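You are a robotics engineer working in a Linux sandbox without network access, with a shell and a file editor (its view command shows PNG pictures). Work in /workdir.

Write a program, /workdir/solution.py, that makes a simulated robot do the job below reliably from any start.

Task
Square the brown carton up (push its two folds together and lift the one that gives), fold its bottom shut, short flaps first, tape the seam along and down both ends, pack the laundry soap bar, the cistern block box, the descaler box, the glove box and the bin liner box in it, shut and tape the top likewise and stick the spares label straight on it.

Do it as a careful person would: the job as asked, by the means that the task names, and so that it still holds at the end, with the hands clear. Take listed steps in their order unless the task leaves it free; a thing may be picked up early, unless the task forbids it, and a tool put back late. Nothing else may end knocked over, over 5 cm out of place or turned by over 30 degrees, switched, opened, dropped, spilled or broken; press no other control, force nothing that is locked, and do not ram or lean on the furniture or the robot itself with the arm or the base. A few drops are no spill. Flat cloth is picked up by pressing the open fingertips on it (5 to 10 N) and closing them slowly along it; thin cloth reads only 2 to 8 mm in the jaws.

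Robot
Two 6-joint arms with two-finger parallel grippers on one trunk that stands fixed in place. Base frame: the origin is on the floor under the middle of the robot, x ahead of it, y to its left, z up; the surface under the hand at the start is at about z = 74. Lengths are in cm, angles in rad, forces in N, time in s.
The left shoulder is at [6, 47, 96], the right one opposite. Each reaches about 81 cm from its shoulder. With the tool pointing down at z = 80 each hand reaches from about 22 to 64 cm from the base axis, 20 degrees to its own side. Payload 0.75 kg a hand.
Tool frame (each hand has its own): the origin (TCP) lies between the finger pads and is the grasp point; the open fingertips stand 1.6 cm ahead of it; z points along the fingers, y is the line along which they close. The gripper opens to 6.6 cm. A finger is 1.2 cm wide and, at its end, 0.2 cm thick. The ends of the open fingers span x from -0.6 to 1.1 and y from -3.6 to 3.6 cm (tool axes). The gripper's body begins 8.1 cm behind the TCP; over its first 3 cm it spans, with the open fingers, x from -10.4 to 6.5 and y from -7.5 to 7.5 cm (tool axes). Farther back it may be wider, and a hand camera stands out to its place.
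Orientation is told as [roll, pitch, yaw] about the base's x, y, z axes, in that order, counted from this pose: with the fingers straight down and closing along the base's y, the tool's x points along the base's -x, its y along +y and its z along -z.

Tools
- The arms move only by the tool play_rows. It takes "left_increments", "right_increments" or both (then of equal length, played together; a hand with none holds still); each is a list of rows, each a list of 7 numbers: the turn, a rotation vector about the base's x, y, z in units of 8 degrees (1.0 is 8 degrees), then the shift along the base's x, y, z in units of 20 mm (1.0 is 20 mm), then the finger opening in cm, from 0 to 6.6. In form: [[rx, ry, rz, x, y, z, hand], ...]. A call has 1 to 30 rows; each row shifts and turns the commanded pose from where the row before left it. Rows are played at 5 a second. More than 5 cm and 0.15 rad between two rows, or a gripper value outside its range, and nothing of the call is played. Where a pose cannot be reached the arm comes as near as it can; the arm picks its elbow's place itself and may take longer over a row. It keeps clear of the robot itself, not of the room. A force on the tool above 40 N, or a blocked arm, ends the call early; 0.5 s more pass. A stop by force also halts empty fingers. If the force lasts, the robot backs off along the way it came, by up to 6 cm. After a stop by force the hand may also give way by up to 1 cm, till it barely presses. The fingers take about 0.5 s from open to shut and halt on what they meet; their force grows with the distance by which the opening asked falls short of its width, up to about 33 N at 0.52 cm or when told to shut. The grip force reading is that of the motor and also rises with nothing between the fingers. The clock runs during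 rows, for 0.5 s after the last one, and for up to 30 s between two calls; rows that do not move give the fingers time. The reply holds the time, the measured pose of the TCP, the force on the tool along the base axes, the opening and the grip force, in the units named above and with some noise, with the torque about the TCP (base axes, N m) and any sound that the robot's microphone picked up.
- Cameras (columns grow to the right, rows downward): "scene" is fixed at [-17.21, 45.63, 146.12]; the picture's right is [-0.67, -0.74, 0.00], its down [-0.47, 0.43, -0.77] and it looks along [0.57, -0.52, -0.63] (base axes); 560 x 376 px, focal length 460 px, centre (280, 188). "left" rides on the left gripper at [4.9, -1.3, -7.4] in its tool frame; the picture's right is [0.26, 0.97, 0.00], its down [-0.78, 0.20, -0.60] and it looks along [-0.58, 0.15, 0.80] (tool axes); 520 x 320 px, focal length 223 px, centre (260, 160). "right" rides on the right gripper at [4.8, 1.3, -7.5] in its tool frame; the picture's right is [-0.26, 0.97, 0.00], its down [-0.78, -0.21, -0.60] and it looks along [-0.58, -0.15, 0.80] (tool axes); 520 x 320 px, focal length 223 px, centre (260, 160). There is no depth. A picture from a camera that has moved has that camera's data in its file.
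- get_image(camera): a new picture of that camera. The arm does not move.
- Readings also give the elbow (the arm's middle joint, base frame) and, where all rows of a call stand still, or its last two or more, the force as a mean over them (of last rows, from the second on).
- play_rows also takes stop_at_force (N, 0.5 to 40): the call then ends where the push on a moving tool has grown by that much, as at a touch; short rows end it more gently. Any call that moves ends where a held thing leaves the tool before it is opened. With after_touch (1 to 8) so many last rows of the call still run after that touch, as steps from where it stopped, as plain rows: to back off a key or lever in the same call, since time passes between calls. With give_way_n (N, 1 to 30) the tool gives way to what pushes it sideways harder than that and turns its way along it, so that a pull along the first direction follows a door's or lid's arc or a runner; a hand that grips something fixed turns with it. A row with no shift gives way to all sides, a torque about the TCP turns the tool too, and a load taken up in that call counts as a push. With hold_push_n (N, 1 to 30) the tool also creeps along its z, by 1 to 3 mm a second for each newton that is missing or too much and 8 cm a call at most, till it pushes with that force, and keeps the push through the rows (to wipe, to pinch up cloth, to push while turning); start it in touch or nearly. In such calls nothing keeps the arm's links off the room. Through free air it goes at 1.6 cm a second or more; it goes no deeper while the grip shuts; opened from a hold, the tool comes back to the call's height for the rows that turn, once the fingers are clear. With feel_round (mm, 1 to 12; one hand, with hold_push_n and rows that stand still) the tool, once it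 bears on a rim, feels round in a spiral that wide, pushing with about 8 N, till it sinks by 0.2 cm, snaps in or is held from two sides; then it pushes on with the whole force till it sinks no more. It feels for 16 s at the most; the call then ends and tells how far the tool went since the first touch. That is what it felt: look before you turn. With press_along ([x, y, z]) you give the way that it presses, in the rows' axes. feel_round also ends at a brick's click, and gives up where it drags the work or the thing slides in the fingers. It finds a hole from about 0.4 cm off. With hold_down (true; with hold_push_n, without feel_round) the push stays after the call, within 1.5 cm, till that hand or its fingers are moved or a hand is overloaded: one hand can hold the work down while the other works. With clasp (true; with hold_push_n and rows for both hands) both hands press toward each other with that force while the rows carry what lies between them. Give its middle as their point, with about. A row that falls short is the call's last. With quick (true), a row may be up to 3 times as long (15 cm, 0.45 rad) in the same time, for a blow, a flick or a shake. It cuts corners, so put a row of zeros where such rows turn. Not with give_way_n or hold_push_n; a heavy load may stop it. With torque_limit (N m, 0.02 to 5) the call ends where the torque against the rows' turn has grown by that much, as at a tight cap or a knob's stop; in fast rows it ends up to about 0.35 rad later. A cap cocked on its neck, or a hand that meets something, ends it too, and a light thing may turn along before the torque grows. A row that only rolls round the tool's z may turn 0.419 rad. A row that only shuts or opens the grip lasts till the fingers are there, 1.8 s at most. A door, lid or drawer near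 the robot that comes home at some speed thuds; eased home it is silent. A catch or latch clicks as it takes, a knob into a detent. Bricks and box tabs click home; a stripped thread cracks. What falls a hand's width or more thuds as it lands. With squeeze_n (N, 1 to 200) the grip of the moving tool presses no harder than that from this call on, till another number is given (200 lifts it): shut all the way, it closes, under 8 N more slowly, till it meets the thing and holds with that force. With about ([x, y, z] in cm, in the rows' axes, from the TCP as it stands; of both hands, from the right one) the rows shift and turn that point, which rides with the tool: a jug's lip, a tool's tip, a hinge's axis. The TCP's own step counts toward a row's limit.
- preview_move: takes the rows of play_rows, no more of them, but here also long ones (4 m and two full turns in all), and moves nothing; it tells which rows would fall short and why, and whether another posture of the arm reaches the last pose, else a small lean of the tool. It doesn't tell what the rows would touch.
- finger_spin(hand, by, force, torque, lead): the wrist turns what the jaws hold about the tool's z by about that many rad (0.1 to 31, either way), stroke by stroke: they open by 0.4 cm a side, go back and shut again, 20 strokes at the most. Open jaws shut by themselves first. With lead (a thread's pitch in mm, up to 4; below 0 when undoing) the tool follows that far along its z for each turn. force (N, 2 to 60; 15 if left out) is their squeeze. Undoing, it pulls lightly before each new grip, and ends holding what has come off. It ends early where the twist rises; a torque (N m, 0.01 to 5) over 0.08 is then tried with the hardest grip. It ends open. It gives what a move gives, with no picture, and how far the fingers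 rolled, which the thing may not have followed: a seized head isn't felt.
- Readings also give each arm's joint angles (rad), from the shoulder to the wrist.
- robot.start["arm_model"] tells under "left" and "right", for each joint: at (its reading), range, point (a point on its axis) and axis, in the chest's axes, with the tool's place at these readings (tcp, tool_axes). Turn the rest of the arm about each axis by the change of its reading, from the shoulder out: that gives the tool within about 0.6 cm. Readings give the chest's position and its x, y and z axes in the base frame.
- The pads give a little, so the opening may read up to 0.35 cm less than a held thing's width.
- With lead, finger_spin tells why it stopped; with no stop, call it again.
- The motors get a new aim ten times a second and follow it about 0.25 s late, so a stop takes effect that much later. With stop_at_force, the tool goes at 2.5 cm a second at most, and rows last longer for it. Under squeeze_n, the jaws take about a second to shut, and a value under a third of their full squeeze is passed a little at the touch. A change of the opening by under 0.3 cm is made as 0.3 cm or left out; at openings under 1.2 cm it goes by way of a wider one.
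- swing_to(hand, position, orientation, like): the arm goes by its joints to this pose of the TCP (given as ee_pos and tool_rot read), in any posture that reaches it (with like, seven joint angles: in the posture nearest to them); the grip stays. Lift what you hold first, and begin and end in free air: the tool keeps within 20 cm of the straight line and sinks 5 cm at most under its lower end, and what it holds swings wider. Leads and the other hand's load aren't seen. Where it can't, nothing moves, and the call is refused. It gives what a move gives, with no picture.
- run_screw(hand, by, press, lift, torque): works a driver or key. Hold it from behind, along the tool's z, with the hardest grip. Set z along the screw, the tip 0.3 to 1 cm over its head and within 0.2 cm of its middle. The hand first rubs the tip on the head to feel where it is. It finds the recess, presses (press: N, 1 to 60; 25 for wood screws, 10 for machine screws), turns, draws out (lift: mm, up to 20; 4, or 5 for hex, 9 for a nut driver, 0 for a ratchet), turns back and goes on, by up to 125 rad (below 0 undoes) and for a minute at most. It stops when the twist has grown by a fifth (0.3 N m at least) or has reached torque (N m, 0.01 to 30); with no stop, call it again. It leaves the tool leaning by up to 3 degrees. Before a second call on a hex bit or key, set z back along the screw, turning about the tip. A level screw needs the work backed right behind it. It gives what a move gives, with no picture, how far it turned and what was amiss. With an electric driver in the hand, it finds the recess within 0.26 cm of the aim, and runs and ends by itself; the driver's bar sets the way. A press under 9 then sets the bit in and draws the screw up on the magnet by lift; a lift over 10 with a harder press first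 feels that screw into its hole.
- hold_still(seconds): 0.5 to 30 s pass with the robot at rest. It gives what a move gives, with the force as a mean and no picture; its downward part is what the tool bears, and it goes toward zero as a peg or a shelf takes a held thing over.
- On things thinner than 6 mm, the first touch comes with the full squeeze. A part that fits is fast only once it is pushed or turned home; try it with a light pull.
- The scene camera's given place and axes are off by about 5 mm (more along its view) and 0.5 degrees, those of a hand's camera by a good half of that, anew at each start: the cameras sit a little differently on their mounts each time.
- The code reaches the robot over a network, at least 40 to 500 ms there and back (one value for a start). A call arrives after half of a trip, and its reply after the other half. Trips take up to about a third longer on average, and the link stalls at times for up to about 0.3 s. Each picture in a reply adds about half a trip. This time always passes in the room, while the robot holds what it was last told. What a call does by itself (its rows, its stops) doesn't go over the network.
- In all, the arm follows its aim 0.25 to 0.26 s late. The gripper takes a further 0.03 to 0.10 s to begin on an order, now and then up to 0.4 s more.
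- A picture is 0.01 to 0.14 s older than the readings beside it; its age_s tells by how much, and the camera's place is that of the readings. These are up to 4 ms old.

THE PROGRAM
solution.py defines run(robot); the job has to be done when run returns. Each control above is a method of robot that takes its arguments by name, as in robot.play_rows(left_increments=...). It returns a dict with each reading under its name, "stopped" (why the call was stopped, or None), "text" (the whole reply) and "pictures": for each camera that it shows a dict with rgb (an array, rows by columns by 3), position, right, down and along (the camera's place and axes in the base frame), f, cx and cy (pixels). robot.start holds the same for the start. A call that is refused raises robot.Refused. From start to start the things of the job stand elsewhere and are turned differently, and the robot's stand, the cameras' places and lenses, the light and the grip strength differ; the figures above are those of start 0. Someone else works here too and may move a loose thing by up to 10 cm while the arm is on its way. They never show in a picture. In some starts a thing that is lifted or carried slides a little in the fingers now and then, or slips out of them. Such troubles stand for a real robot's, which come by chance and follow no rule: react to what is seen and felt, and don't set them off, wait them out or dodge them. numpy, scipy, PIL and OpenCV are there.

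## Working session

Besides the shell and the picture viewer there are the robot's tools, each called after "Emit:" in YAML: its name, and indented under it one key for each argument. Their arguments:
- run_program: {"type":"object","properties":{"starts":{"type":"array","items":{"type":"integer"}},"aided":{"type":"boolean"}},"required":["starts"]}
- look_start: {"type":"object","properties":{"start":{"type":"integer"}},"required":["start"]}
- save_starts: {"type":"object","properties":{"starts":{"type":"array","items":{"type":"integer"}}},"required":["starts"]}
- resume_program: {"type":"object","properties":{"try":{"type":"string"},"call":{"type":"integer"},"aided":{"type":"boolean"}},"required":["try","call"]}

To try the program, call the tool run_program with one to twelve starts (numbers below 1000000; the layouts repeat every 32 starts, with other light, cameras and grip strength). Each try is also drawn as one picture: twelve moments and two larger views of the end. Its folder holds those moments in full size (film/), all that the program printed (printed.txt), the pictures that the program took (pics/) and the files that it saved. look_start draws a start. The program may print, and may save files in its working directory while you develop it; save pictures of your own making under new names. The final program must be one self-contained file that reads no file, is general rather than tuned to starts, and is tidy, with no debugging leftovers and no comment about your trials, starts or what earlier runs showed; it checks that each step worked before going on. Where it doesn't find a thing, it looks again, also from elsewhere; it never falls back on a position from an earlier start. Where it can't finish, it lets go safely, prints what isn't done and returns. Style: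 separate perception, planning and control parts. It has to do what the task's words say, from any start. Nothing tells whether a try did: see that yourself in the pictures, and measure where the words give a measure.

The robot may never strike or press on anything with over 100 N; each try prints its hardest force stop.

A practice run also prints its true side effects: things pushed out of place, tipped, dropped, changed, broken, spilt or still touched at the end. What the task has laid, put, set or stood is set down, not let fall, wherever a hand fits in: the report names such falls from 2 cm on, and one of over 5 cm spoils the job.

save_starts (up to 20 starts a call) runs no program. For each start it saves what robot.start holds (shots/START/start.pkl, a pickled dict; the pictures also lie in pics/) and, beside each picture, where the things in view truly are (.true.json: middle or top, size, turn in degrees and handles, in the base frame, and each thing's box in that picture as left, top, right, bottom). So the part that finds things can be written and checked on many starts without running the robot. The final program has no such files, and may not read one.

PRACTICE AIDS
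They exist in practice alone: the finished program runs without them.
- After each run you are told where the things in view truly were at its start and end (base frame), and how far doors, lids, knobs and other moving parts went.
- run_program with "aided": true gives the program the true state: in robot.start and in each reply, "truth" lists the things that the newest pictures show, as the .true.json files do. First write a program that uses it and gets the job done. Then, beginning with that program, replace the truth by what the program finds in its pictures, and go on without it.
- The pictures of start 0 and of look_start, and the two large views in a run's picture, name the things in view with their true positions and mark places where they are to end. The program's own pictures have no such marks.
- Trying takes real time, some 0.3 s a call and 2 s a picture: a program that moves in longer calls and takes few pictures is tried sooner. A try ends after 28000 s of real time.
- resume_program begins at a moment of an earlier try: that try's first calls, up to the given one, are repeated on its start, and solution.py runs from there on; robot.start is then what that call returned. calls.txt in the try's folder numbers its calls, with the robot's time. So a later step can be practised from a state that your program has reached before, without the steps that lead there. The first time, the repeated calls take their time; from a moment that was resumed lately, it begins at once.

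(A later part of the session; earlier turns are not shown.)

Emit:
run_program:
  starts: [124,125,126,127,128,129,130,131,132,133,134,135]
  aided: true

```text
start 124: the program ran to its end; ended at 2257 s after 744 calls; force stops 0; side effects: none; picture: runs/166_start124/film.png
truly, at the start (base frame, cm): brown carton middle [38.5, -12.5, 74.2], turned -90.0 degrees; laundry soap bar middle [34.3, 13.4, 75.7], turned -2.0 degrees; brown carton inside top [33.8, -12.5, 82.8], turned -90.0 degrees; cistern block box middle [44.1, 25.2, 75.5], turned -36.0 degrees; descaler box middle [27.1, 31.1, 75.8], turned -104.0 degrees; glove box middle [30.0, -47.8, 75.9], turned 1.0 degrees; bin liner box middle [45.0, -47.8, 76.0], turned -2.0 degrees; spares label middle [47.0, 13.0, 81.5], turned -90.0 degrees; brown carton back wall middle [38.5, -29.5, 75.2], turned to 178.0 degrees (shut 90.0, open 0.0); brown carton back bottom flap middle [28.9, -29.5, 75.2], turned to 0.0 degrees (shut 90.0, open 0.0); brown carton right wall middle [38.5, -33.0, 74.5], turned to 2.0 degrees (shut 90.0, open 0.0); brown carton back top flap middle [48.1, -29.5, 75.2], turned to 0.0 degrees (shut 90.0, open 0.0); brown carton right bottom flap middle [29.2, -33.0, 74.5], turned to -0.0 degrees (shut 90.0, open 0.0); label feeder middle [49.6, 13.0, 77.7], turned -90.0 degrees; brown carton right top flap middle [47.7, -33.0, 74.5], turned to -0.0 degrees (shut 90.0, open 0.0); brown carton left wall middle [38.5, -9.0, 74.9], turned to 2.0 degrees (shut 90.0, open 0.0)
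truly, at the end (base frame, cm): brown carton middle [39.2, 2.4, 79.5], turned -3.0 degrees; spares label middle [40.1, -3.5, 85.0], turned -92.0 degrees; red tape gun middle [41.4, -60.2, 76.9], turned 3.0 degrees; brown carton back wall middle [39.1, -15.0, 79.5], turned to 92.3 degrees (shut 90.0, open 0.0); brown carton back top flap middle [39.3, -10.7, 84.8], turned to 90.1 degrees (shut 90.0, open 0.0); brown carton left top flap middle [31.3, -5.8, 84.4], turned to 89.8 degrees (shut 90.0, open 0.0)
truly, parts that move: brown carton back wall turns from 90 (shut) to 0 (open) degrees: 178 at the start, 45 to 178 on the way, 92.3 at the end; brown carton back bottom flap turns from 90 (shut) to 0 (open) degrees: 0 at the start, -2.3 to 90.3 on the way, 90 at the end; brown carton right wall turns from 90 (shut) to 0 (open) degrees: 2 at the start, 2 to 135 on the way, 87.7 at the end; brown carton back top flap turns from 90 (shut) to 0 (open) degrees: 0 at the start, -1.7 to 90.3 on the way, 90.1 at the end; brown carton right bottom flap turns from 90 (shut) to 0 (open) degrees: -0 at the start, -1.5 to 131.4 on the way, 89.7 at the end; brown carton right top flap turns from 90 (shut) to 0 (open) degrees: -0 at the start, -0 to 127.4 on the way, 89.8 at the end; brown carton left wall turns from 90 (shut) to 0 (open) degrees: 2 at the start, 2 to 135 on the way, 87.7 at the end; brown carton left bottom flap turns from 90 (shut) to 0 (open) degrees: 0 at the start, 0 to 138.1 on the way, 89.7 at the end

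start 125: the program ran to its end; ended at 2007 s after 718 calls; force stops 0; side effects: none; picture: runs/166_start125/film.png
truly, at the start (base frame, cm): laundry soap bar middle [44.3, 12.4, 75.7], turned -33.0 degrees; brown carton inside top [40.5, -7.0, 82.8], turned -92.0 degrees; cistern block box middle [34.6, 14.7, 75.5], turned 89.0 degrees; descaler box middle [39.9, 26.8, 75.8], turned 166.0 degrees; glove box middle [32.3, -41.8, 75.9], turned -16.0 degrees; bin liner box middle [51.0, -41.8, 76.0], turned 2.0 degrees; spares label middle [59.5, 14.8, 81.5], turned -69.0 degrees; brown carton left bottom flap middle [36.1, -3.4, 74.9], turned to 0.0 degrees (shut 90.0, open 0.0); brown carton front bottom flap middle [35.6, -6.9, 74.2], turned to 0.0 degrees (shut 90.0, open 0.0); brown carton left wall middle [45.3, -3.7, 74.9], turned to 2.0 degrees (shut 90.0, open 0.0); brown carton back bottom flap middle [35.0, -23.9, 75.2], turned to 0.0 degrees (shut 90.0, open 0.0); brown carton right bottom flap middle [35.3, -27.4, 74.5], turned to -0.0 degrees (shut 90.0, open 0.0); brown carton left top flap middle [54.6, -4.0, 74.9], turned to 0.0 degrees (shut 90.0, open 0.0); brown carton back wall middle [44.7, -24.2, 75.2], turned to 178.0 degrees (shut 90.0, open 0.0); brown carton front top flap middle [54.9, -7.5, 74.2], turned to 0.0 degrees (shut 90.0, open 0.0); brown carton right wall middle [44.5, -27.7, 74.5], turned to 2.0 degrees (shut 90.0, open 0.0)
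truly, at the end (base frame, cm): brown carton middle [39.5, 2.5, 79.5], turned -2.0 degrees; spares label middle [39.7, -3.3, 85.0], turned -90.0 degrees; red tape gun middle [48.5, -59.6, 76.9], turned 22.0 degrees; brown carton back wall middle [39.6, -14.9, 79.5], turned to 92.3 degrees (shut 90.0, open 0.0); brown carton back top flap middle [39.7, -10.6, 84.8], turned to 90.1 degrees (shut 90.0, open 0.0); brown carton left top flap middle [31.7, -5.8, 84.4], turned to 89.8 degrees (shut 90.0, open 0.0)
truly, parts that move: brown carton left bottom flap turns from 90 (shut) to 0 (open) degrees: 0 at the start, 0 to 134.3 on the way, 89.7 at the end; brown carton front bottom flap turns from 90 (shut) to 0 (open) degrees: 0 at the start, 0 to 90.3 on the way, 89.8 at the end; brown carton left wall turns from 90 (shut) to 0 (open) degrees: 2 at the start, 2 to 135 on the way, 87.7 at the end; brown carton back bottom flap turns from 90 (shut) to 0 (open) degrees: 0 at the start, -2.3 to 90.3 on the way, 90 at the end; brown carton right bottom flap turns from 90 (shut) to 0 (open) degrees: -0 at the start, -0.7 to 135.6 on the way, 89.7 at the end; brown carton left top flap turns from 90 (shut) to 0 (open) degrees: 0 at the start, -0.7 to 129.5 on the way, 89.8 at the end; brown carton back wall turns from 90 (shut) to 0 (open) degrees: 178 at the start, 45 to 178 on the way, 92.3 at the end; brown carton front top flap turns from 90 (shut) to 0 (open) degrees: 0 at the start, -1.5 to 90.3 on the way, 90.1 at the end

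start 126: the program ran to its end; ended at 1985 s after 794 calls; force stops 0; side effects: none; picture: runs/166_start126/film.png
truly, at the start (base frame, cm): laundry soap bar middle [37.3, 5.0, 75.7], turned -6.0 degrees; brown carton inside top [37.8, -14.4, 82.8], turned -95.0 degrees; cistern block box middle [38.5, 13.3, 75.5], turned 1.0 degrees; descaler box middle [31.3, 21.3, 75.8], turned 0.0 degrees; glove box middle [28.3, -45.9, 75.9], turned -4.0 degrees; bin liner box middle [43.3, -47.6, 76.0], turned -4.0 degrees; spares label middle [50.3, 14.7, 81.5], turned -79.0 degrees; brown carton left bottom flap middle [33.6, -10.5, 74.9], turned to 0.0 degrees (shut 90.0, open 0.0); brown carton left wall middle [42.8, -11.3, 74.9], turned to 2.0 degrees (shut 90.0, open 0.0); brown carton back bottom flap middle [31.4, -30.9, 75.2], turned to 0.0 degrees (shut 90.0, open 0.0); brown carton front bottom flap middle [32.9, -14.0, 74.2], turned to 0.0 degrees (shut 90.0, open 0.0); brown carton back wall middle [41.0, -31.7, 75.2], turned to 178.0 degrees (shut 90.0, open 0.0); label feeder middle [52.9, 15.2, 77.7], turned -79.0 degrees; brown carton left top flap middle [52.0, -12.1, 74.9], turned to 0.0 degrees (shut 90.0, open 0.0); brown carton back top flap middle [50.6, -32.6, 75.2], turned to 0.0 degrees (shut 90.0, open 0.0); brown carton front top flap middle [52.1, -15.6, 74.2], turned to 0.0 degrees (shut 90.0, open 0.0)
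truly, at the end (base frame, cm): brown carton middle [40.5, 2.8, 79.5], turned -4.0 degrees; spares label middle [41.5, -2.4, 85.0], turned -94.0 degrees; red tape gun middle [39.8, -60.3, 76.9], turned 4.0 degrees; brown carton back wall middle [39.9, -14.5, 79.5], turned to 92.3 degrees (shut 90.0, open 0.0); brown carton back top flap middle [40.2, -10.2, 84.8], turned to 90.1 degrees (shut 90.0, open 0.0)
truly, parts that move: brown carton left bottom flap turns from 90 (shut) to 0 (open) degrees: 0 at the start, -0.4 to 135.2 on the way, 89.7 at the end; brown carton left wall turns from 90 (shut) to 0 (open) degrees: 2 at the start, 2 to 135 on the way, 87.7 at the end; brown carton back bottom flap turns from 90 (shut) to 0 (open) degrees: 0 at the start, -3.9 to 90.3 on the way, 90 at the end; brown carton front bottom flap turns from 90 (shut) to 0 (open) degrees: 0 at the start, 0 to 90.3 on the way, 89.7 at the end; brown carton back wall turns from 90 (shut) to 0 (open) degrees: 178 at the start, 45 to 178 on the way, 92.3 at the end; brown carton left top flap turns from 90 (shut) to 0 (open) degrees: 0 at the start, 0 to 129.4 on the way, 89.8 at the end; brown carton back top flap turns from 90 (shut) to 0 (open) degrees: 0 at the start, -1.2 to 90.3 on the way, 90.1 at the end; brown carton front top flap turns from 90 (shut) to 0 (open) degrees: 0 at the start, -1.4 to 90 on the way, 89.5 at the end

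start 127: the program ran to its end; ended at 2123 s after 762 calls; force stops 0; side effects: none; picture: runs/166_start127/film.png
truly, at the start (base frame, cm): brown carton middle [41.7, -13.7, 74.2], turned -70.0 degrees; laundry soap bar middle [27.6, 5.6, 75.7], turned 171.0 degrees; brown carton inside top [37.3, -15.3, 82.8], turned -70.0 degrees; cistern block box middle [36.3, 14.5, 75.5], turned 8.0 degrees; descaler box middle [29.6, 26.5, 75.8], turned 168.0 degrees; glove box middle [28.8, -43.4, 75.9], turned 29.0 degrees; bin liner box middle [49.4, -48.8, 76.0], turned 22.0 degrees; spares label middle [50.5, 9.1, 81.5], turned -94.0 degrees; brown carton back bottom flap middle [38.3, -32.9, 75.2], turned to 0.0 degrees (shut 90.0, open 0.0); brown carton back wall middle [47.4, -29.7, 75.2], turned to 178.0 degrees (shut 90.0, open 0.0); brown carton left bottom flap middle [31.8, -13.5, 74.9], turned to 0.0 degrees (shut 90.0, open 0.0); brown carton left wall middle [40.6, -10.4, 74.9], turned to 2.0 degrees (shut 90.0, open 0.0); brown carton back top flap middle [56.5, -26.5, 75.2], turned to 0.0 degrees (shut 90.0, open 0.0); brown carton front bottom flap middle [32.6, -16.9, 74.2], turned to 0.0 degrees (shut 90.0, open 0.0); label feeder middle [53.1, 9.0, 77.7], turned -94.0 degrees; brown carton left top flap middle [49.3, -7.3, 74.9], turned to 0.0 degrees (shut 90.0, open 0.0)
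truly, at the end (base frame, cm): brown carton middle [39.6, 0.4, 79.5], turned -2.0 degrees; spares label middle [39.6, -5.4, 85.0], turned -93.0 degrees; red tape gun middle [38.2, -63.7, 76.9], turned 9.0 degrees; brown carton back wall middle [39.6, -17.0, 79.5], turned to 92.3 degrees (shut 90.0, open 0.0); brown carton back top flap middle [39.8, -12.7, 84.8], turned to 90.1 degrees (shut 90.0, open 0.0); brown carton left top flap middle [31.7, -7.9, 84.4], turned to 89.8 degrees (shut 90.0, open 0.0)
truly, parts that move: brown carton back bottom flap turns from 90 (shut) to 0 (open) degrees: 0 at the start, -2.2 to 90.3 on the way, 90 at the end; brown carton back wall turns from 90 (shut) to 0 (open) degrees: 178 at the start, 45 to 178 on the way, 92.3 at the end; brown carton left bottom flap turns from 90 (shut) to 0 (open) degrees: 0 at the start, 0 to 133.7 on the way, 89.7 at the end; brown carton left wall turns from 90 (shut) to 0 (open) degrees: 2 at the start, 2 to 135 on the way, 87.7 at the end; brown carton back top flap turns from 90 (shut) to 0 (open) degrees: 0 at the start, -1.3 to 90.3 on the way, 90.1 at the end; brown carton front bottom flap turns from 90 (shut) to 0 (open) degrees: 0 at the start, 0 to 90.3 on the way, 90 at the end; brown carton left top flap turns from 90 (shut) to 0 (open) degrees: 0 at the start, -1.2 to 128.9 on the way, 89.8 at the end; brown carton front top flap turns from 90 (shut) to 0 (open) degrees: 0 at the start, -1.4 to 90.3 on the way, 89.9 at the end

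start 128: the program ran to its end; ended at 1902 s after 780 calls; force stops 0; side effects: none; picture: runs/166_start128/film.png
truly, at the start (base frame, cm): laundry soap bar middle [43.0, 17.2, 75.7], turned 16.0 degrees; brown carton inside top [32.7, -3.0, 82.8], turned -77.0 degrees; cistern block box middle [50.9, 35.1, 75.5], turned -167.0 degrees; descaler box middle [34.7, 29.3, 75.8], turned 161.0 degrees; glove box middle [46.1, -34.0, 75.9], turned 0.0 degrees; bin liner box middle [59.2, -32.0, 76.0], turned 16.0 degrees; spares label middle [57.9, 20.6, 81.5], turned -105.0 degrees; brown carton back bottom flap middle [31.7, -20.6, 75.2], turned to 0.0 degrees (shut 90.0, open 0.0); brown carton back wall middle [41.1, -18.5, 75.2], turned to 178.0 degrees (shut 90.0, open 0.0); brown carton front bottom flap middle [27.9, -4.1, 74.2], turned to 0.0 degrees (shut 90.0, open 0.0); brown carton left bottom flap middle [27.5, -0.6, 74.9], turned to 0.0 degrees (shut 90.0, open 0.0); brown carton left wall middle [36.5, 1.5, 74.9], turned to 2.0 degrees (shut 90.0, open 0.0); brown carton right bottom flap middle [32.8, -24.0, 74.5], turned to -0.0 degrees (shut 90.0, open 0.0); brown carton right wall middle [41.9, -22.0, 74.5], turned to 2.0 degrees (shut 90.0, open 0.0); brown carton left top flap middle [45.5, 3.5, 74.9], turned to 0.0 degrees (shut 90.0, open 0.0); brown carton back top flap middle [50.5, -16.4, 75.2], turned to 0.0 degrees (shut 90.0, open 0.0)
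truly, at the end (base frame, cm): brown carton middle [39.6, 2.5, 79.5], turned -3.0 degrees; spares label middle [39.9, -3.3, 85.1], turned -93.0 degrees; red tape gun middle [44.3, -52.7, 76.9], turned 13.0 degrees; brown carton back wall middle [39.2, -14.9, 79.5], turned to 92.2 degrees (shut 90.0, open 0.0); brown carton back top flap middle [39.5, -10.6, 84.8], turned to 90.1 degrees (shut 90.0, open 0.0); brown carton left top flap middle [31.6, -5.6, 84.4], turned to 89.8 degrees (shut 90.0, open 0.0)
truly, parts that move: brown carton back bottom flap turns from 90 (shut) to 0 (open) degrees: 0 at the start, -1.8 to 90.3 on the way, 90 at the end; brown carton back wall turns from 90 (shut) to 0 (open) degrees: 178 at the start, 45 to 178 on the way, 92.2 at the end; brown carton front bottom flap turns from 90 (shut) to 0 (open) degrees: 0 at the start, -0.1 to 90.3 on the way, 89.4 at the end; brown carton left bottom flap turns from 90 (shut) to 0 (open) degrees: 0 at the start, 0 to 135.2 on the way, 89.7 at the end; brown carton left wall turns from 90 (shut) to 0 (open) degrees: 2 at the start, 2 to 135 on the way, 87.8 at the end; brown carton right bottom flap turns from 90 (shut) to 0 (open) degrees: -0 at the start, -0.7 to 133.9 on the way, 89.8 at the end; brown carton right wall turns from 90 (shut) to 0 (open) degrees: 2 at the start, 2 to 135 on the way, 87.8 at the end; brown carton left top flap turns from 90 (shut) to 0 (open) degrees: 0 at the start, -1.4 to 129.3 on the way, 89.8 at the end

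start 129: the program ran to its end; ended at 465 s after 153 calls; force stops 0; side effects: none; picture: runs/166_start129/film.png
truly, at the start (base frame, cm): brown carton middle [38.5, -7.5, 74.2], turned -90.0 degrees; laundry soap bar middle [30.0, 10.5, 75.7], turned -2.0 degrees; brown carton inside top [33.8, -7.5, 82.8], turned -90.0 degrees; cistern block box middle [28.0, 22.9, 75.5], turned -54.0 degrees; descaler box middle [39.0, 29.9, 75.8], turned -53.0 degrees; glove box middle [30.0, -42.8, 75.9], turned 1.0 degrees; bin liner box middle [45.0, -42.8, 76.0], turned -2.0 degrees; spares label middle [47.0, 18.0, 81.5], turned -90.0 degrees; label feeder middle [49.6, 18.0, 77.7], turned -90.0 degrees; brown carton back wall middle [38.5, -24.5, 75.2], turned to 178.0 degrees (shut 90.0, open 0.0); brown carton right wall middle [38.5, -28.0, 74.5], turned to 2.0 degrees (shut 90.0, open 0.0); brown carton left bottom flap middle [29.3, -4.0, 74.9], turned to 0.0 degrees (shut 90.0, open 0.0); brown carton back top flap middle [48.1, -24.5, 75.2], turned to 0.0 degrees (shut 90.0, open 0.0); brown carton left wall middle [38.5, -4.0, 74.9], turned to 2.0 degrees (shut 90.0, open 0.0); brown carton back bottom flap middle [28.9, -24.5, 75.2], turned to 0.0 degrees (shut 90.0, open 0.0); brown carton right top flap middle [47.7, -28.0, 74.5], turned to -0.0 degrees (shut 90.0, open 0.0)
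truly, at the end (base frame, cm): brown carton middle [37.3, -26.9, 76.3], turned -60.0 degrees; laundry soap bar middle [30.5, 38.4, 75.7], turned 40.0 degrees; brown carton inside top [34.1, -28.3, 85.6], turned -60.0 degrees; cistern block box middle [28.0, 22.9, 75.5], turned -54.0 degrees; descaler box middle [39.0, 29.9, 75.8], turned -53.0 degrees; glove box middle [30.0, -42.8, 75.9], turned 1.0 degrees; bin liner box middle [58.5, -44.1, 76.0], turned -27.0 degrees; spares label middle [47.0, 18.0, 81.5], turned -90.0 degrees; brown carton back bottom flap middle [31.9, -31.8, 94.9], turned to -1.0 degrees (shut 90.0, open 0.0); brown carton right bottom flap middle [36.9, -42.1, 86.6], turned to -0.0 degrees (shut 90.0, open 0.0); brown carton back wall middle [40.2, -27.1, 93.5], turned to 97.7 degrees (shut 90.0, open 0.0); brown carton right wall middle [44.8, -37.6, 85.3], turned to 82.3 degrees (shut 90.0, open 0.0); brown carton right top flap middle [52.8, -33.0, 84.0], turned to -0.0 degrees (shut 90.0, open 0.0); brown carton back top flap middle [48.5, -22.4, 92.1], turned to 0.1 degrees (shut 90.0, open 0.0); brown carton left top flap middle [40.6, -11.9, 83.2], turned to -0.0 degrees (shut 90.0, open 0.0); red tape gun middle [40.8, -54.6, 76.9], turned 2.0 degrees
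truly, parts that move: brown carton back wall turns from 90 (shut) to 0 (open) degrees: 178 at the start, 45 to 178 on the way, 97.7 at the end; brown carton right wall turns from 90 (shut) to 0 (open) degrees: 2 at the start, 2 to 135 on the way, 82.3 at the end; brown carton left bottom flap turns from 90 (shut) to 0 (open) degrees: 0 at the start, 0 to 0 on the way, -0 at the end; brown carton back top flap turns from 90 (shut) to 0 (open) degrees: 0 at the start, 0 to 0.1 on the way, 0.1 at the end; brown carton left wall turns from 90 (shut) to 0 (open) degrees: 2 at the start, 2 to 135 on the way, 82.3 at the end; brown carton back bottom flap turns from 90 (shut) to 0 (open) degrees: 0 at the start, -1 to 0.1 on the way, -1 at the end; brown carton right top flap turns from 90 (shut) to 0 (open) degrees: -0 at the start, -0 to -0 on the way, -0 at the end; brown carton front bottom flap turns from 90 (shut) to 0 (open) degrees: 0 at the start, 0 to 0.7 on the way, 0.7 at the end

start 130: the program ran to its end; ended at 1846 s after 717 calls; force stops 0; side effects: none; picture: runs/166_start130/film.png
truly, at the start (base frame, cm): brown carton middle [43.5, -2.5, 74.2], turned -90.0 degrees; laundry soap bar middle [42.8, 18.4, 75.7], turned -98.0 degrees; brown carton inside top [38.8, -2.5, 82.8], turned -90.0 degrees; cistern block box middle [33.8, 40.9, 75.5], turned -90.0 degrees; descaler box middle [32.4, 23.9, 75.8], turned 7.0 degrees; glove box middle [35.0, -37.8, 75.9], turned 1.0 degrees; bin liner box middle [57.2, -37.2, 76.0], turned 26.0 degrees; spares label middle [52.0, 23.0, 81.5], turned -90.0 degrees; label feeder middle [54.6, 23.0, 77.7], turned -90.0 degrees; brown carton left bottom flap middle [34.3, 1.0, 74.9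], turned to 0.0 degrees (shut 90.0, open 0.0); brown carton left wall middle [43.5, 1.0, 74.9], turned to 2.0 degrees (shut 90.0, open 0.0); brown carton back bottom flap middle [33.9, -19.5, 75.2], turned to 0.0 degrees (shut 90.0, open 0.0); brown carton front bottom flap middle [33.9, -2.5, 74.2], turned to 0.0 degrees (shut 90.0, open 0.0); brown carton back wall middle [43.5, -19.5, 75.2], turned to 178.0 degrees (shut 90.0, open 0.0); brown carton left top flap middle [52.7, 1.0, 74.9], turned to 0.0 degrees (shut 90.0, open 0.0); brown carton front top flap middle [53.1, -2.5, 74.2], turned to 0.0 degrees (shut 90.0, open 0.0)
truly, at the end (base frame, cm): brown carton middle [39.1, 1.6, 79.5], turned -4.0 degrees; spares label middle [39.4, -3.9, 85.0], turned -94.0 degrees; red tape gun middle [46.9, -50.8, 76.9], turned 16.0 degrees; brown carton back wall middle [38.4, -15.7, 79.5], turned to 91.7 degrees (shut 90.0, open 0.0); brown carton back top flap middle [38.7, -11.4, 84.8], turned to 90.1 degrees (shut 90.0, open 0.0); label feeder middle [54.6, 23.0, 77.7], turned -90.0 degrees; brown carton left top flap middle [30.9, -6.4, 84.4], turned to 90.0 degrees (shut 90.0, open 0.0)
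truly, parts that move: brown carton left bottom flap turns from 90 (shut) to 0 (open) degrees: 0 at the start, 0 to 133.7 on the way, 89.7 at the end; brown carton left wall turns from 90 (shut) to 0 (open) degrees: 2 at the start, 2 to 135 on the way, 88.3 at the end; brown carton back bottom flap turns from 90 (shut) to 0 (open) degrees: 0 at the start, -1.6 to 90.3 on the way, 89.9 at the end; brown carton front bottom flap turns from 90 (shut) to 0 (open) degrees: 0 at the start, 0 to 90.3 on the way, 89.7 at the end; brown carton back wall turns from 90 (shut) to 0 (open) degrees: 178 at the start, 45 to 178 on the way, 91.7 at the end; brown carton left top flap turns from 90 (shut) to 0 (open) degrees: 0 at the start, -0.9 to 127.9 on the way, 90 at the end; brown carton front top flap turns from 90 (shut) to 0 (open) degrees: 0 at the start, -1.2 to 90.3 on the way, 90.3 at the end; brown carton back top flap turns from 90 (shut) to 0 (open) degrees: 0 at the start, -1.5 to 90.3 on the way, 90.1 at the end

start 131: the program ran to its end; ended at 353 s after 141 calls; force stops 0; side effects: none; picture: runs/166_start131/film.png
truly, at the start (base frame, cm): brown carton middle [45.5, -3.1, 74.2], turned -87.0 degrees; laundry soap bar middle [38.6, 15.0, 75.7], turned -14.0 degrees; brown carton inside top [40.8, -3.3, 82.8], turned -87.0 degrees; cistern block box middle [38.2, 25.9, 75.5], turned -20.0 degrees; descaler box middle [39.4, 38.0, 75.8], turned 43.0 degrees; glove box middle [35.7, -36.7, 75.9], turned -23.0 degrees; bin liner box middle [59.1, -38.9, 76.0], turned -164.0 degrees; spares label middle [49.8, 27.4, 81.5], turned -84.0 degrees; brown carton back bottom flap middle [36.7, -20.5, 75.2], turned to 0.0 degrees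 (shut 90.0, open 0.0); brown carton back wall middle [46.3, -20.0, 75.2], turned to 178.0 degrees (shut 90.0, open 0.0); brown carton front bottom flap middle [35.9, -3.6, 74.2], turned to 0.0 degrees (shut 90.0, open 0.0); brown carton left bottom flap middle [36.1, 0.0, 74.9], turned to 0.0 degrees (shut 90.0, open 0.0); brown carton right wall middle [46.5, -23.6, 74.5], turned to 2.0 degrees (shut 90.0, open 0.0); brown carton left wall middle [45.3, 0.4, 74.9], turned to 2.0 degrees (shut 90.0, open 0.0); label feeder middle [52.4, 27.7, 77.7], turned -84.0 degrees; brown carton back top flap middle [56.0, -19.6, 75.2], turned to 0.0 degrees (shut 90.0, open 0.0)
truly, at the end (base frame, cm): brown carton middle [38.6, -23.0, 76.0], turned -58.0 degrees; laundry soap bar middle [28.3, 36.0, 75.7], turned -87.0 degrees; cistern block box middle [38.2, 25.9, 75.5], turned -20.0 degrees; descaler box middle [39.4, 38.0, 75.8], turned 43.0 degrees; glove box middle [36.6, -39.8, 75.9], turned 12.0 degrees; bin liner box middle [59.1, -38.9, 76.0], turned -164.0 degrees; spares label middle [49.8, 27.4, 81.5], turned -84.0 degrees; brown carton right bottom flap middle [37.4, -38.0, 86.7], turned to -0.0 degrees (shut 90.0, open 0.0); brown carton back bottom flap middle [31.0, -28.0, 93.8], turned to -1.1 degrees (shut 90.0, open 0.0); brown carton right wall middle [45.3, -33.2, 86.4], turned to 80.9 degrees (shut 90.0, open 0.0); brown carton back wall middle [39.2, -22.9, 93.4], turned to 99.1 degrees (shut 90.0, open 0.0); brown carton right top flap middle [53.1, -28.3, 86.1], turned to -0.0 degrees (shut 90.0, open 0.0); brown carton back top flap middle [47.3, -17.8, 93.1], turned to 0.1 degrees (shut 90.0, open 0.0); brown carton left top flap middle [40.3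, -7.8, 82.8], turned to 0.0 degrees (shut 90.0, open 0.0); brown carton left wall middle [32.5, -12.7, 83.1], turned to 80.9 degrees (shut 90.0, open 0.0); brown carton front bottom flap middle [30.4, -28.0, 76.4], turned to 1.0 degrees (shut 90.0, open 0.0)
truly, parts that move: brown carton back bottom flap turns from 90 (shut) to 0 (open) degrees: 0 at the start, -1.1 to 0.1 on the way, -1.1 at the end; brown carton back wall turns from 90 (shut) to 0 (open) degrees: 178 at the start, 45 to 178 on the way, 99.1 at the end; brown carton front bottom flap turns from 90 (shut) to 0 (open) degrees: 0 at the start, 0 to 1 on the way, 1 at the end; brown carton left bottom flap turns from 90 (shut) to 0 (open) degrees: 0 at the start, 0 to 0 on the way, 0 at the end; brown carton right wall turns from 90 (shut) to 0 (open) degrees: 2 at the start, 2 to 135 on the way, 80.9 at the end; brown carton left wall turns from 90 (shut) to 0 (open) degrees: 2 at the start, 2 to 135 on the way, 80.9 at the end; brown carton back top flap turns from 90 (shut) to 0 (open) degrees: 0 at the start, 0 to 0.1 on the way, 0.1 at the end; brown carton left top flap turns from 90 (shut) to 0 (open) degrees: 0 at the start, 0 to 0 on the way, 0 at the end

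start 132: the program ran to its end; ended at 2147 s after 795 calls; force stops 0; side effects: none; picture: runs/166_start132/film.png
truly, at the start (base frame, cm): laundry soap bar middle [28.4, 20.2, 75.7], turned -20.0 degrees; brown carton inside top [37.7, -2.8, 82.8], turned -107.0 degrees; cistern block box middle [41.0, 40.5, 75.5], turned 108.0 degrees; descaler box middle [29.3, 35.8, 75.8], turned -134.0 degrees; glove box middle [29.7, -37.7, 75.9], turned -2.0 degrees; bin liner box middle [46.1, -38.2, 76.0], turned -12.0 degrees; spares label middle [43.8, 20.8, 81.5], turned -93.0 degrees; label feeder middle [46.4, 20.6, 77.7], turned -93.0 degrees; brown carton left bottom flap middle [34.4, 1.9, 74.9], turned to 0.0 degrees (shut 90.0, open 0.0); brown carton front bottom flap middle [33.0, -1.3, 74.2], turned to 0.0 degrees (shut 90.0, open 0.0); brown carton back bottom flap middle [27.9, -17.5, 75.2], turned to 0.0 degrees (shut 90.0, open 0.0); brown carton left wall middle [43.2, -0.8, 74.9], turned to 2.0 degrees (shut 90.0, open 0.0); brown carton back wall middle [37.1, -20.4, 75.2], turned to 178.0 degrees (shut 90.0, open 0.0); brown carton left top flap middle [52.0, -3.6, 74.9], turned to 0.0 degrees (shut 90.0, open 0.0); brown carton back top flap middle [46.3, -23.3, 75.2], turned to 0.0 degrees (shut 90.0, open 0.0); brown carton front top flap middle [51.4, -7.1, 74.2], turned to 0.0 degrees (shut 90.0, open 0.0)
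truly, at the end (base frame, cm): brown carton middle [39.7, 2.1, 79.5], turned -3.0 degrees; spares label middle [40.4, -3.6, 85.0], turned -92.0 degrees; red tape gun middle [48.8, -53.0, 76.9], turned -11.0 degrees; label feeder middle [46.4, 20.6, 77.7], turned -93.0 degrees; brown carton back wall middle [39.4, -15.3, 79.5], turned to 92.3 degrees (shut 90.0, open 0.0); brown carton back top flap middle [39.6, -11.0, 84.8], turned to 90.1 degrees (shut 90.0, open 0.0); brown carton left top flap middle [31.7, -6.1, 84.4], turned to 89.8 degrees (shut 90.0, open 0.0)
truly, parts that move: brown carton left bottom flap turns from 90 (shut) to 0 (open) degrees: 0 at the start, 0 to 136.8 on the way, 89.7 at the end; brown carton front bottom flap turns from 90 (shut) to 0 (open) degrees: 0 at the start, 0 to 90.3 on the way, 90 at the end; brown carton back bottom flap turns from 90 (shut) to 0 (open) degrees: 0 at the start, -2.3 to 90.3 on the way, 90 at the end; brown carton left wall turns from 90 (shut) to 0 (open) degrees: 2 at the start, 2 to 135 on the way, 87.7 at the end; brown carton back wall turns from 90 (shut) to 0 (open) degrees: 178 at the start, 45 to 178 on the way, 92.3 at the end; brown carton left top flap turns from 90 (shut) to 0 (open) degrees: 0 at the start, -0.2 to 128.4 on the way, 89.8 at the end; brown carton back top flap turns from 90 (shut) to 0 (open) degrees: 0 at the start, -1.9 to 90.3 on the way, 90.1 at the end; brown carton front top flap turns from 90 (shut) to 0 (open) degrees: 0 at the start, -1.1 to 90.3 on the way, 89.7 at the end

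start 133: the program ran to its end; ended at 1966 s after 731 calls; force stops 0; side effects: none; picture: runs/166_start133/film.png
truly, at the start (base frame, cm): brown carton middle [39.0, 8.6, 74.2], turned -94.0 degrees; laundry soap bar middle [37.9, 29.2, 75.7], turned -54.0 degrees; brown carton inside top [34.3, 8.9, 82.8], turned -94.0 degrees; cistern block box middle [34.4, 43.8, 75.5], turned 100.0 degrees; descaler box middle [51.8, 50.2, 75.8], turned -159.0 degrees; glove box middle [36.4, -30.1, 75.9], turned -22.0 degrees; bin liner box middle [50.3, -24.6, 76.0], turned 33.0 degrees; spares label middle [54.0, 34.2, 81.5], turned -86.0 degrees; brown carton back bottom flap middle [28.3, -7.8, 75.2], turned to 0.0 degrees (shut 90.0, open 0.0); brown carton back wall middle [37.9, -8.4, 75.2], turned to 178.0 degrees (shut 90.0, open 0.0); brown carton front bottom flap middle [29.4, 9.2, 74.2], turned to 0.0 degrees (shut 90.0, open 0.0); brown carton left bottom flap middle [30.0, 12.7, 74.9], turned to 0.0 degrees (shut 90.0, open 0.0); brown carton back top flap middle [47.5, -9.0, 75.2], turned to 0.0 degrees (shut 90.0, open 0.0); brown carton left wall middle [39.2, 12.1, 74.9], turned to 2.0 degrees (shut 90.0, open 0.0); label feeder middle [56.6, 34.4, 77.7], turned -86.0 degrees; brown carton front top flap middle [48.6, 7.9, 74.2], turned to 0.0 degrees (shut 90.0, open 0.0)
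truly, at the end (base frame, cm): brown carton middle [40.7, 2.0, 79.5], turned -2.0 degrees; spares label middle [40.5, -3.8, 85.0], turned -90.0 degrees; red tape gun middle [48.9, -43.7, 76.9], turned -2.0 degrees; label feeder middle [56.6, 34.4, 77.7], turned -86.0 degrees; brown carton back wall middle [40.6, -15.4, 79.5], turned to 92.1 degrees (shut 90.0, open 0.0); brown carton back top flap middle [40.8, -11.0, 84.8], turned to 90.1 degrees (shut 90.0, open 0.0); brown carton left top flap middle [32.8, -6.2, 84.4], turned to 89.8 degrees (shut 90.0, open 0.0)
truly, parts that move: brown carton back bottom flap turns from 90 (shut) to 0 (open) degrees: 0 at the start, -2 to 90.3 on the way, 90 at the end; brown carton back wall turns from 90 (shut) to 0 (open) degrees: 178 at the start, 45 to 178 on the way, 92.1 at the end; brown carton front bottom flap turns from 90 (shut) to 0 (open) degrees: 0 at the start, -0.1 to 90.3 on the way, 90 at the end; brown carton left bottom flap turns from 90 (shut) to 0 (open) degrees: 0 at the start, 0 to 139.9 on the way, 89.7 at the end; brown carton back top flap turns from 90 (shut) to 0 (open) degrees: 0 at the start, -1.2 to 90.3 on the way, 90.1 at the end; brown carton left wall turns from 90 (shut) to 0 (open) degrees: 2 at the start, 2 to 135 on the way, 87.9 at the end; brown carton front top flap turns from 90 (shut) to 0 (open) degrees: 0 at the start, -1.5 to 90.1 on the way, 89.9 at the end; brown carton left top flap turns from 90 (shut) to 0 (open) degrees: 0 at the start, -1.4 to 128.2 on the way, 89.8 at the end

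start 134: the program ran to its end; ended at 1938 s after 760 calls; force stops 0; side effects: none; picture: runs/166_start134/film.png
truly, at the start (base frame, cm): brown carton middle [43.5, -2.5, 74.2], turned -90.0 degrees; laundry soap bar middle [35.0, 15.5, 75.7], turned -2.0 degrees; brown carton inside top [38.8, -2.5, 82.8], turned -90.0 degrees; cistern block box middle [28.3, 35.7, 75.5], turned 93.0 degrees; descaler box middle [39.8, 39.2, 75.8], turned 147.0 degrees; glove box middle [35.0, -37.8, 75.9], turned 1.0 degrees; bin liner box middle [55.1, -39.1, 76.0], turned -2.0 degrees; spares label middle [52.0, 23.0, 81.5], turned -90.0 degrees; brown carton back bottom flap middle [33.9, -19.5, 75.2], turned to 0.0 degrees (shut 90.0, open 0.0); brown carton back wall middle [43.5, -19.5, 75.2], turned to 178.0 degrees (shut 90.0, open 0.0); brown carton back top flap middle [53.1, -19.5, 75.2], turned to 0.0 degrees (shut 90.0, open 0.0); label feeder middle [54.6, 23.0, 77.7], turned -90.0 degrees; brown carton front bottom flap middle [33.9, -2.5, 74.2], turned to 0.0 degrees (shut 90.0, open 0.0); brown carton left bottom flap middle [34.3, 1.0, 74.9], turned to 0.0 degrees (shut 90.0, open 0.0); brown carton left wall middle [43.5, 1.0, 74.9], turned to 2.0 degrees (shut 90.0, open 0.0); brown carton front top flap middle [53.1, -2.5, 74.2], turned to 0.0 degrees (shut 90.0, open 0.0)
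truly, at the end (base frame, cm): brown carton middle [39.6, 2.5, 79.5], turned -4.0 degrees; spares label middle [40.7, -3.2, 85.0], turned -92.0 degrees; red tape gun middle [46.8, -50.9, 76.9], turned 17.0 degrees; brown carton back wall middle [38.8, -14.9, 79.5], turned to 91.5 degrees (shut 90.0, open 0.0); brown carton back top flap middle [39.1, -10.6, 84.8], turned to 90.1 degrees (shut 90.0, open 0.0); label feeder middle [54.6, 23.0, 77.7], turned -90.0 degrees; brown carton left top flap middle [31.4, -5.5, 84.4], turned to 89.9 degrees (shut 90.0, open 0.0)
truly, parts that move: brown carton back bottom flap turns from 90 (shut) to 0 (open) degrees: 0 at the start, -1.6 to 90.3 on the way, 90 at the end; brown carton back wall turns from 90 (shut) to 0 (open) degrees: 178 at the start, 45 to 178 on the way, 91.5 at the end; brown carton back top flap turns from 90 (shut) to 0 (open) degrees: 0 at the start, -1.4 to 90.3 on the way, 90.1 at the end; brown carton front bottom flap turns from 90 (shut) to 0 (open) degrees: 0 at the start, -1.3 to 90.3 on the way, 89.9 at the end; brown carton left bottom flap turns from 90 (shut) to 0 (open) degrees: 0 at the start, 0 to 137.7 on the way, 89.7 at the end; brown carton left wall turns from 90 (shut) to 0 (open) degrees: 2 at the start, 2 to 135 on the way, 88.5 at the end; brown carton front top flap turns from 90 (shut) to 0 (open) degrees: 0 at the start, -1.4 to 90.1 on the way, 90.1 at the end; brown carton left top flap turns from 90 (shut) to 0 (open) degrees: 0 at the start, -0.9 to 129.8 on the way, 89.9 at the end

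start 135: the program ran to its end; ended at 2181 s after 839 calls; force stops 0; side effects: none; picture: runs/166_start135/film.png
truly, at the start (base frame, cm): laundry soap bar middle [32.5, 15.1, 75.7], turned -89.0 degrees; brown carton inside top [31.7, -3.4, 82.8], turned -102.0 degrees; cistern block box middle [32.5, 24.4, 75.5], turned 5.0 degrees; descaler box middle [27.0, 34.9, 75.8], turned 3.0 degrees; glove box middle [30.3, -37.6, 75.9], turned 15.0 degrees; bin liner box middle [52.4, -35.3, 76.0], turned -13.0 degrees; spares label middle [47.4, 21.3, 81.5], turned -114.0 degrees; brown carton back wall middle [32.8, -21.0, 75.2], turned to 178.0 degrees (shut 90.0, open 0.0); brown carton back top flap middle [42.2, -23.1, 75.2], turned to 0.0 degrees (shut 90.0, open 0.0); brown carton right top flap middle [41.0, -26.4, 74.5], turned to -0.0 degrees (shut 90.0, open 0.0); brown carton back bottom flap middle [23.3, -19.0, 75.2], turned to 0.0 degrees (shut 90.0, open 0.0); brown carton front top flap middle [45.8, -6.5, 74.2], turned to 0.0 degrees (shut 90.0, open 0.0); brown carton right bottom flap middle [23.0, -22.5, 74.5], turned to -0.0 degrees (shut 90.0, open 0.0); brown carton left wall middle [37.1, -1.0, 74.9], turned to 2.0 degrees (shut 90.0, open 0.0); brown carton left top flap middle [46.1, -3.0, 74.9], turned to 0.0 degrees (shut 90.0, open 0.0); brown carton front bottom flap middle [26.9, -2.4, 74.2], turned to 0.0 degrees (shut 90.0, open 0.0)
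truly, at the end (base frame, cm): brown carton middle [39.8, 2.4, 79.5], turned -5.0 degrees; spares label middle [40.5, -3.2, 85.0], turned -95.0 degrees; red tape gun middle [39.9, -54.5, 76.9], turned 17.0 degrees; brown carton back wall middle [38.9, -14.9, 79.5], turned to 92.3 degrees (shut 90.0, open 0.0); brown carton back top flap middle [39.3, -10.6, 84.8], turned to 90.1 degrees (shut 90.0, open 0.0); label feeder middle [49.8, 20.2, 77.7], turned -114.0 degrees
truly, parts that move: brown carton back wall turns from 90 (shut) to 0 (open) degrees: 178 at the start, 45 to 178 on the way, 92.3 at the end; brown carton back top flap turns from 90 (shut) to 0 (open) degrees: 0 at the start, -1.3 to 90.3 on the way, 90.1 at the end; brown carton right top flap turns from 90 (shut) to 0 (open) degrees: -0 at the start, -0 to 127.7 on the way, 90 at the end; brown carton back bottom flap turns from 90 (shut) to 0 (open) degrees: 0 at the start, -3 to 90.3 on the way, 90 at the end; brown carton front top flap turns from 90 (shut) to 0 (open) degrees: 0 at the start, -1.4 to 90.3 on the way, 90.3 at the end; brown carton right bottom flap turns from 90 (shut) to 0 (open) degrees: -0 at the start, -0.6 to 135.5 on the way, 89.7 at the end; brown carton left wall turns from 90 (shut) to 0 (open) degrees: 2 at the start, 2 to 135 on the way, 87.7 at the end; brown carton left top flap turns from 90 (shut) to 0 (open) degrees: 0 at the start, -0.5 to 129.4 on the way, 90 at the end
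```

```bash
cd /workdir; dev/s 166 | cut -c1-200
```

```text
== 166_start124 740 2256.9
454/S12 none? area 486 13.5
734/S20 DONE
== 166_start125 718 2006.5
625/S17 h 633 (([0.9, 0. , 0.6]), 2)
712/S20 DONE
== 166_start126 794 1984.7
53/S1 f 59 flat ca (40.9 -24.2 -95) e(-1.0 -1.0 0)
 g 78 glove b e(-1.1 -0.2 1) -> e(-1.4 -0.2 0)
 g 85 glove b e(-1.4 0.0 0) -> e(-1.3 -0.1 0)
 g 100 bin lin e(-1.0 -0.2 -0) -> e(-1.5 -0.0 0)
472/S12 g 495 glove b e(-1.2 -0.2 1) -> e(-1.4 -0.1 0)
 ! 497 ['stopped in row 5 (right hand): the held thing left the tool']
 Trying again: a move ended early (stopped in row 5 (right hand): the held thing left the tool).
 g 536 glove b e(-1.1 -0.2 -0) -> e(-1.3 -0.1 -0)
736/S18 g 749 label e(-0.9 -0.8 -0) -> e(-1.3 -1.0 -1)
 h 758 (([-1.4,  0. ,  0.5]), 2)
788/S20 DONE
== 166_start127 758 2122.4
752/S20 DONE
== 166_start128 776 1902.4
159/S5 h 221 (([0.7, 0. , 0.3]), -9)
336/S10 ! 362 ['stopped in row 5 (left hand): the held thing left the tool']
 Trying again: a move ended early (stopped in row 5 (left hand): the held thing left the tool).
414/S11 ! 441 ['stopped in row 5 (left hand): the held thing left the tool']
 Trying again: a move ended early (stopped in row 5 (left hand): the held thing left the tool).
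688/S17 h 696 (([1. , 0. , 0.1]), -5)
770/S20 DONE
== 166_start129 153 464.6
52/S1 g 78 bin lin e(-7.7 1.7 0) -> None
134/S2 ! 137 ["right hand out of reach, approached as far as the arm can: row 6 (row 6: the arm would meet the robot's body; short by 0.8 cm and 0.0 rad)"]
 Trying again: a move ended early (out of reach).
 c 153 5 (38.4 -26.8 119) sh-5 [  0   0 -25   4] e[-0.3  0.2 -2. ] y-60.0 lw82
 153 stand_up
 153 carry
 EXC Failure('the right arm finds no way to where it has to go') [('stand_up', 2196), ('carry', 2186), ('pinch', 2178), ('travel', 1863)]
== 166_start130 713 1846.4
52/S1 g 74 bin lin e(1.4 0.5 0) -> e(1.4 0.6 1)
 g 77 bin lin e(1.4 0.6 1) -> e(1.5 0.6 1)
 g 84 bin lin e(1.8 0.7 2) -> e(1.7 0.5 1)
 c 119 5 (37.5 -14.5 89) sh-4 [ 0  0  2 -2] e[1.1 0.3 0.1] y-91.0 lw85
168/S5 f 207 tape gu (45.2 -50.8 3) e(1.4 0.6 1)
 g 209 tape gu e(1.4 0.6 1) -> e(1.3 0.5 0)
 g 212 tape gu e(1.3 0.5 0) -> e(1.4 0.5 0)
 g 219 tape gu e(1.3 0.3 0) -> e(1.7 0.4 0)
 g 222 tape gu e(1.7 0.4 0) -> e(1.7 0.5 0)
323/S9 g 347 laundry e(0.9 0.8 -1) -> e(1.0 1.0 -1)
458/S13 f 476 bin lin (57.8 -62.2 13) e(1.6 0.5 1)
 g 478 bin lin e(1.6 0.5 1) -> e(1.6 0.5 1)
 g 481 bin lin e(1.6 0.5 1) -> e(1.7 0.5 1)
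540/S16 f 579 tape gu (46.4 -52.3 16) e(1.5 0.5 0)
 g 582 tape gu e(1.5 0.5 0) -> e(1.7 0.4 0)
 g 585 tape gu e(1.7 0.4 0) -> e(1.7 0.5 0)
707/S20 f 712 tape gu (46.8 -52.5 17) e(1.4 0.6 1)
 DONE
== 166_start131 141 353.2
122/S2 ! 125 ["right hand out of reach, approached as far as the arm can: row 6 (row 6: the arm would meet the robot's body; short by 0.3 cm and 0.0 rad)"]
 Trying again: a move ended early (out of reach).
 c 141 5 (39.1 -23.0 120) sh-5 [  0   0 -14   3] e[ 0.2 -0.1 -1.8] y-58.0 lw81
 141 stand_up
 141 carry
 EXC Failure('the right arm finds no way to where it has to go') [('stand_up', 2196), ('carry', 2186), ('pinch', 2178), ('travel', 1863)]
== 166_start132 791 2147.2
446/S11 g 469 descale e(2.3 6.0 1) -> None
776/S20 DONE
== 166_start133 727 1965.5
712/S20 DONE
== 166_start134 756 1938.2
52/S1 ! 66 ['stopped in row 5 (left hand): the held thing left the tool']
 Trying again: a move ended early (stopped in row 5 (left hand): the held thing left the tool).
388/S10 g 412 cistern e(-6.2 4.9 0) -> None
750/S20 DONE
== 166_start135 835 2180.7
331/S9 ! 356 ['stopped in row 5 (left hand): the held thing left the tool']
 Trying again: a move ended early (stopped in row 5 (left hand): the held thing left the tool).
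521/S13 g 544 bin lin e(-6.8 5.8 1) -> None
 Trying again: the bin liner box is hemmed in.
829/S20 DONE
```

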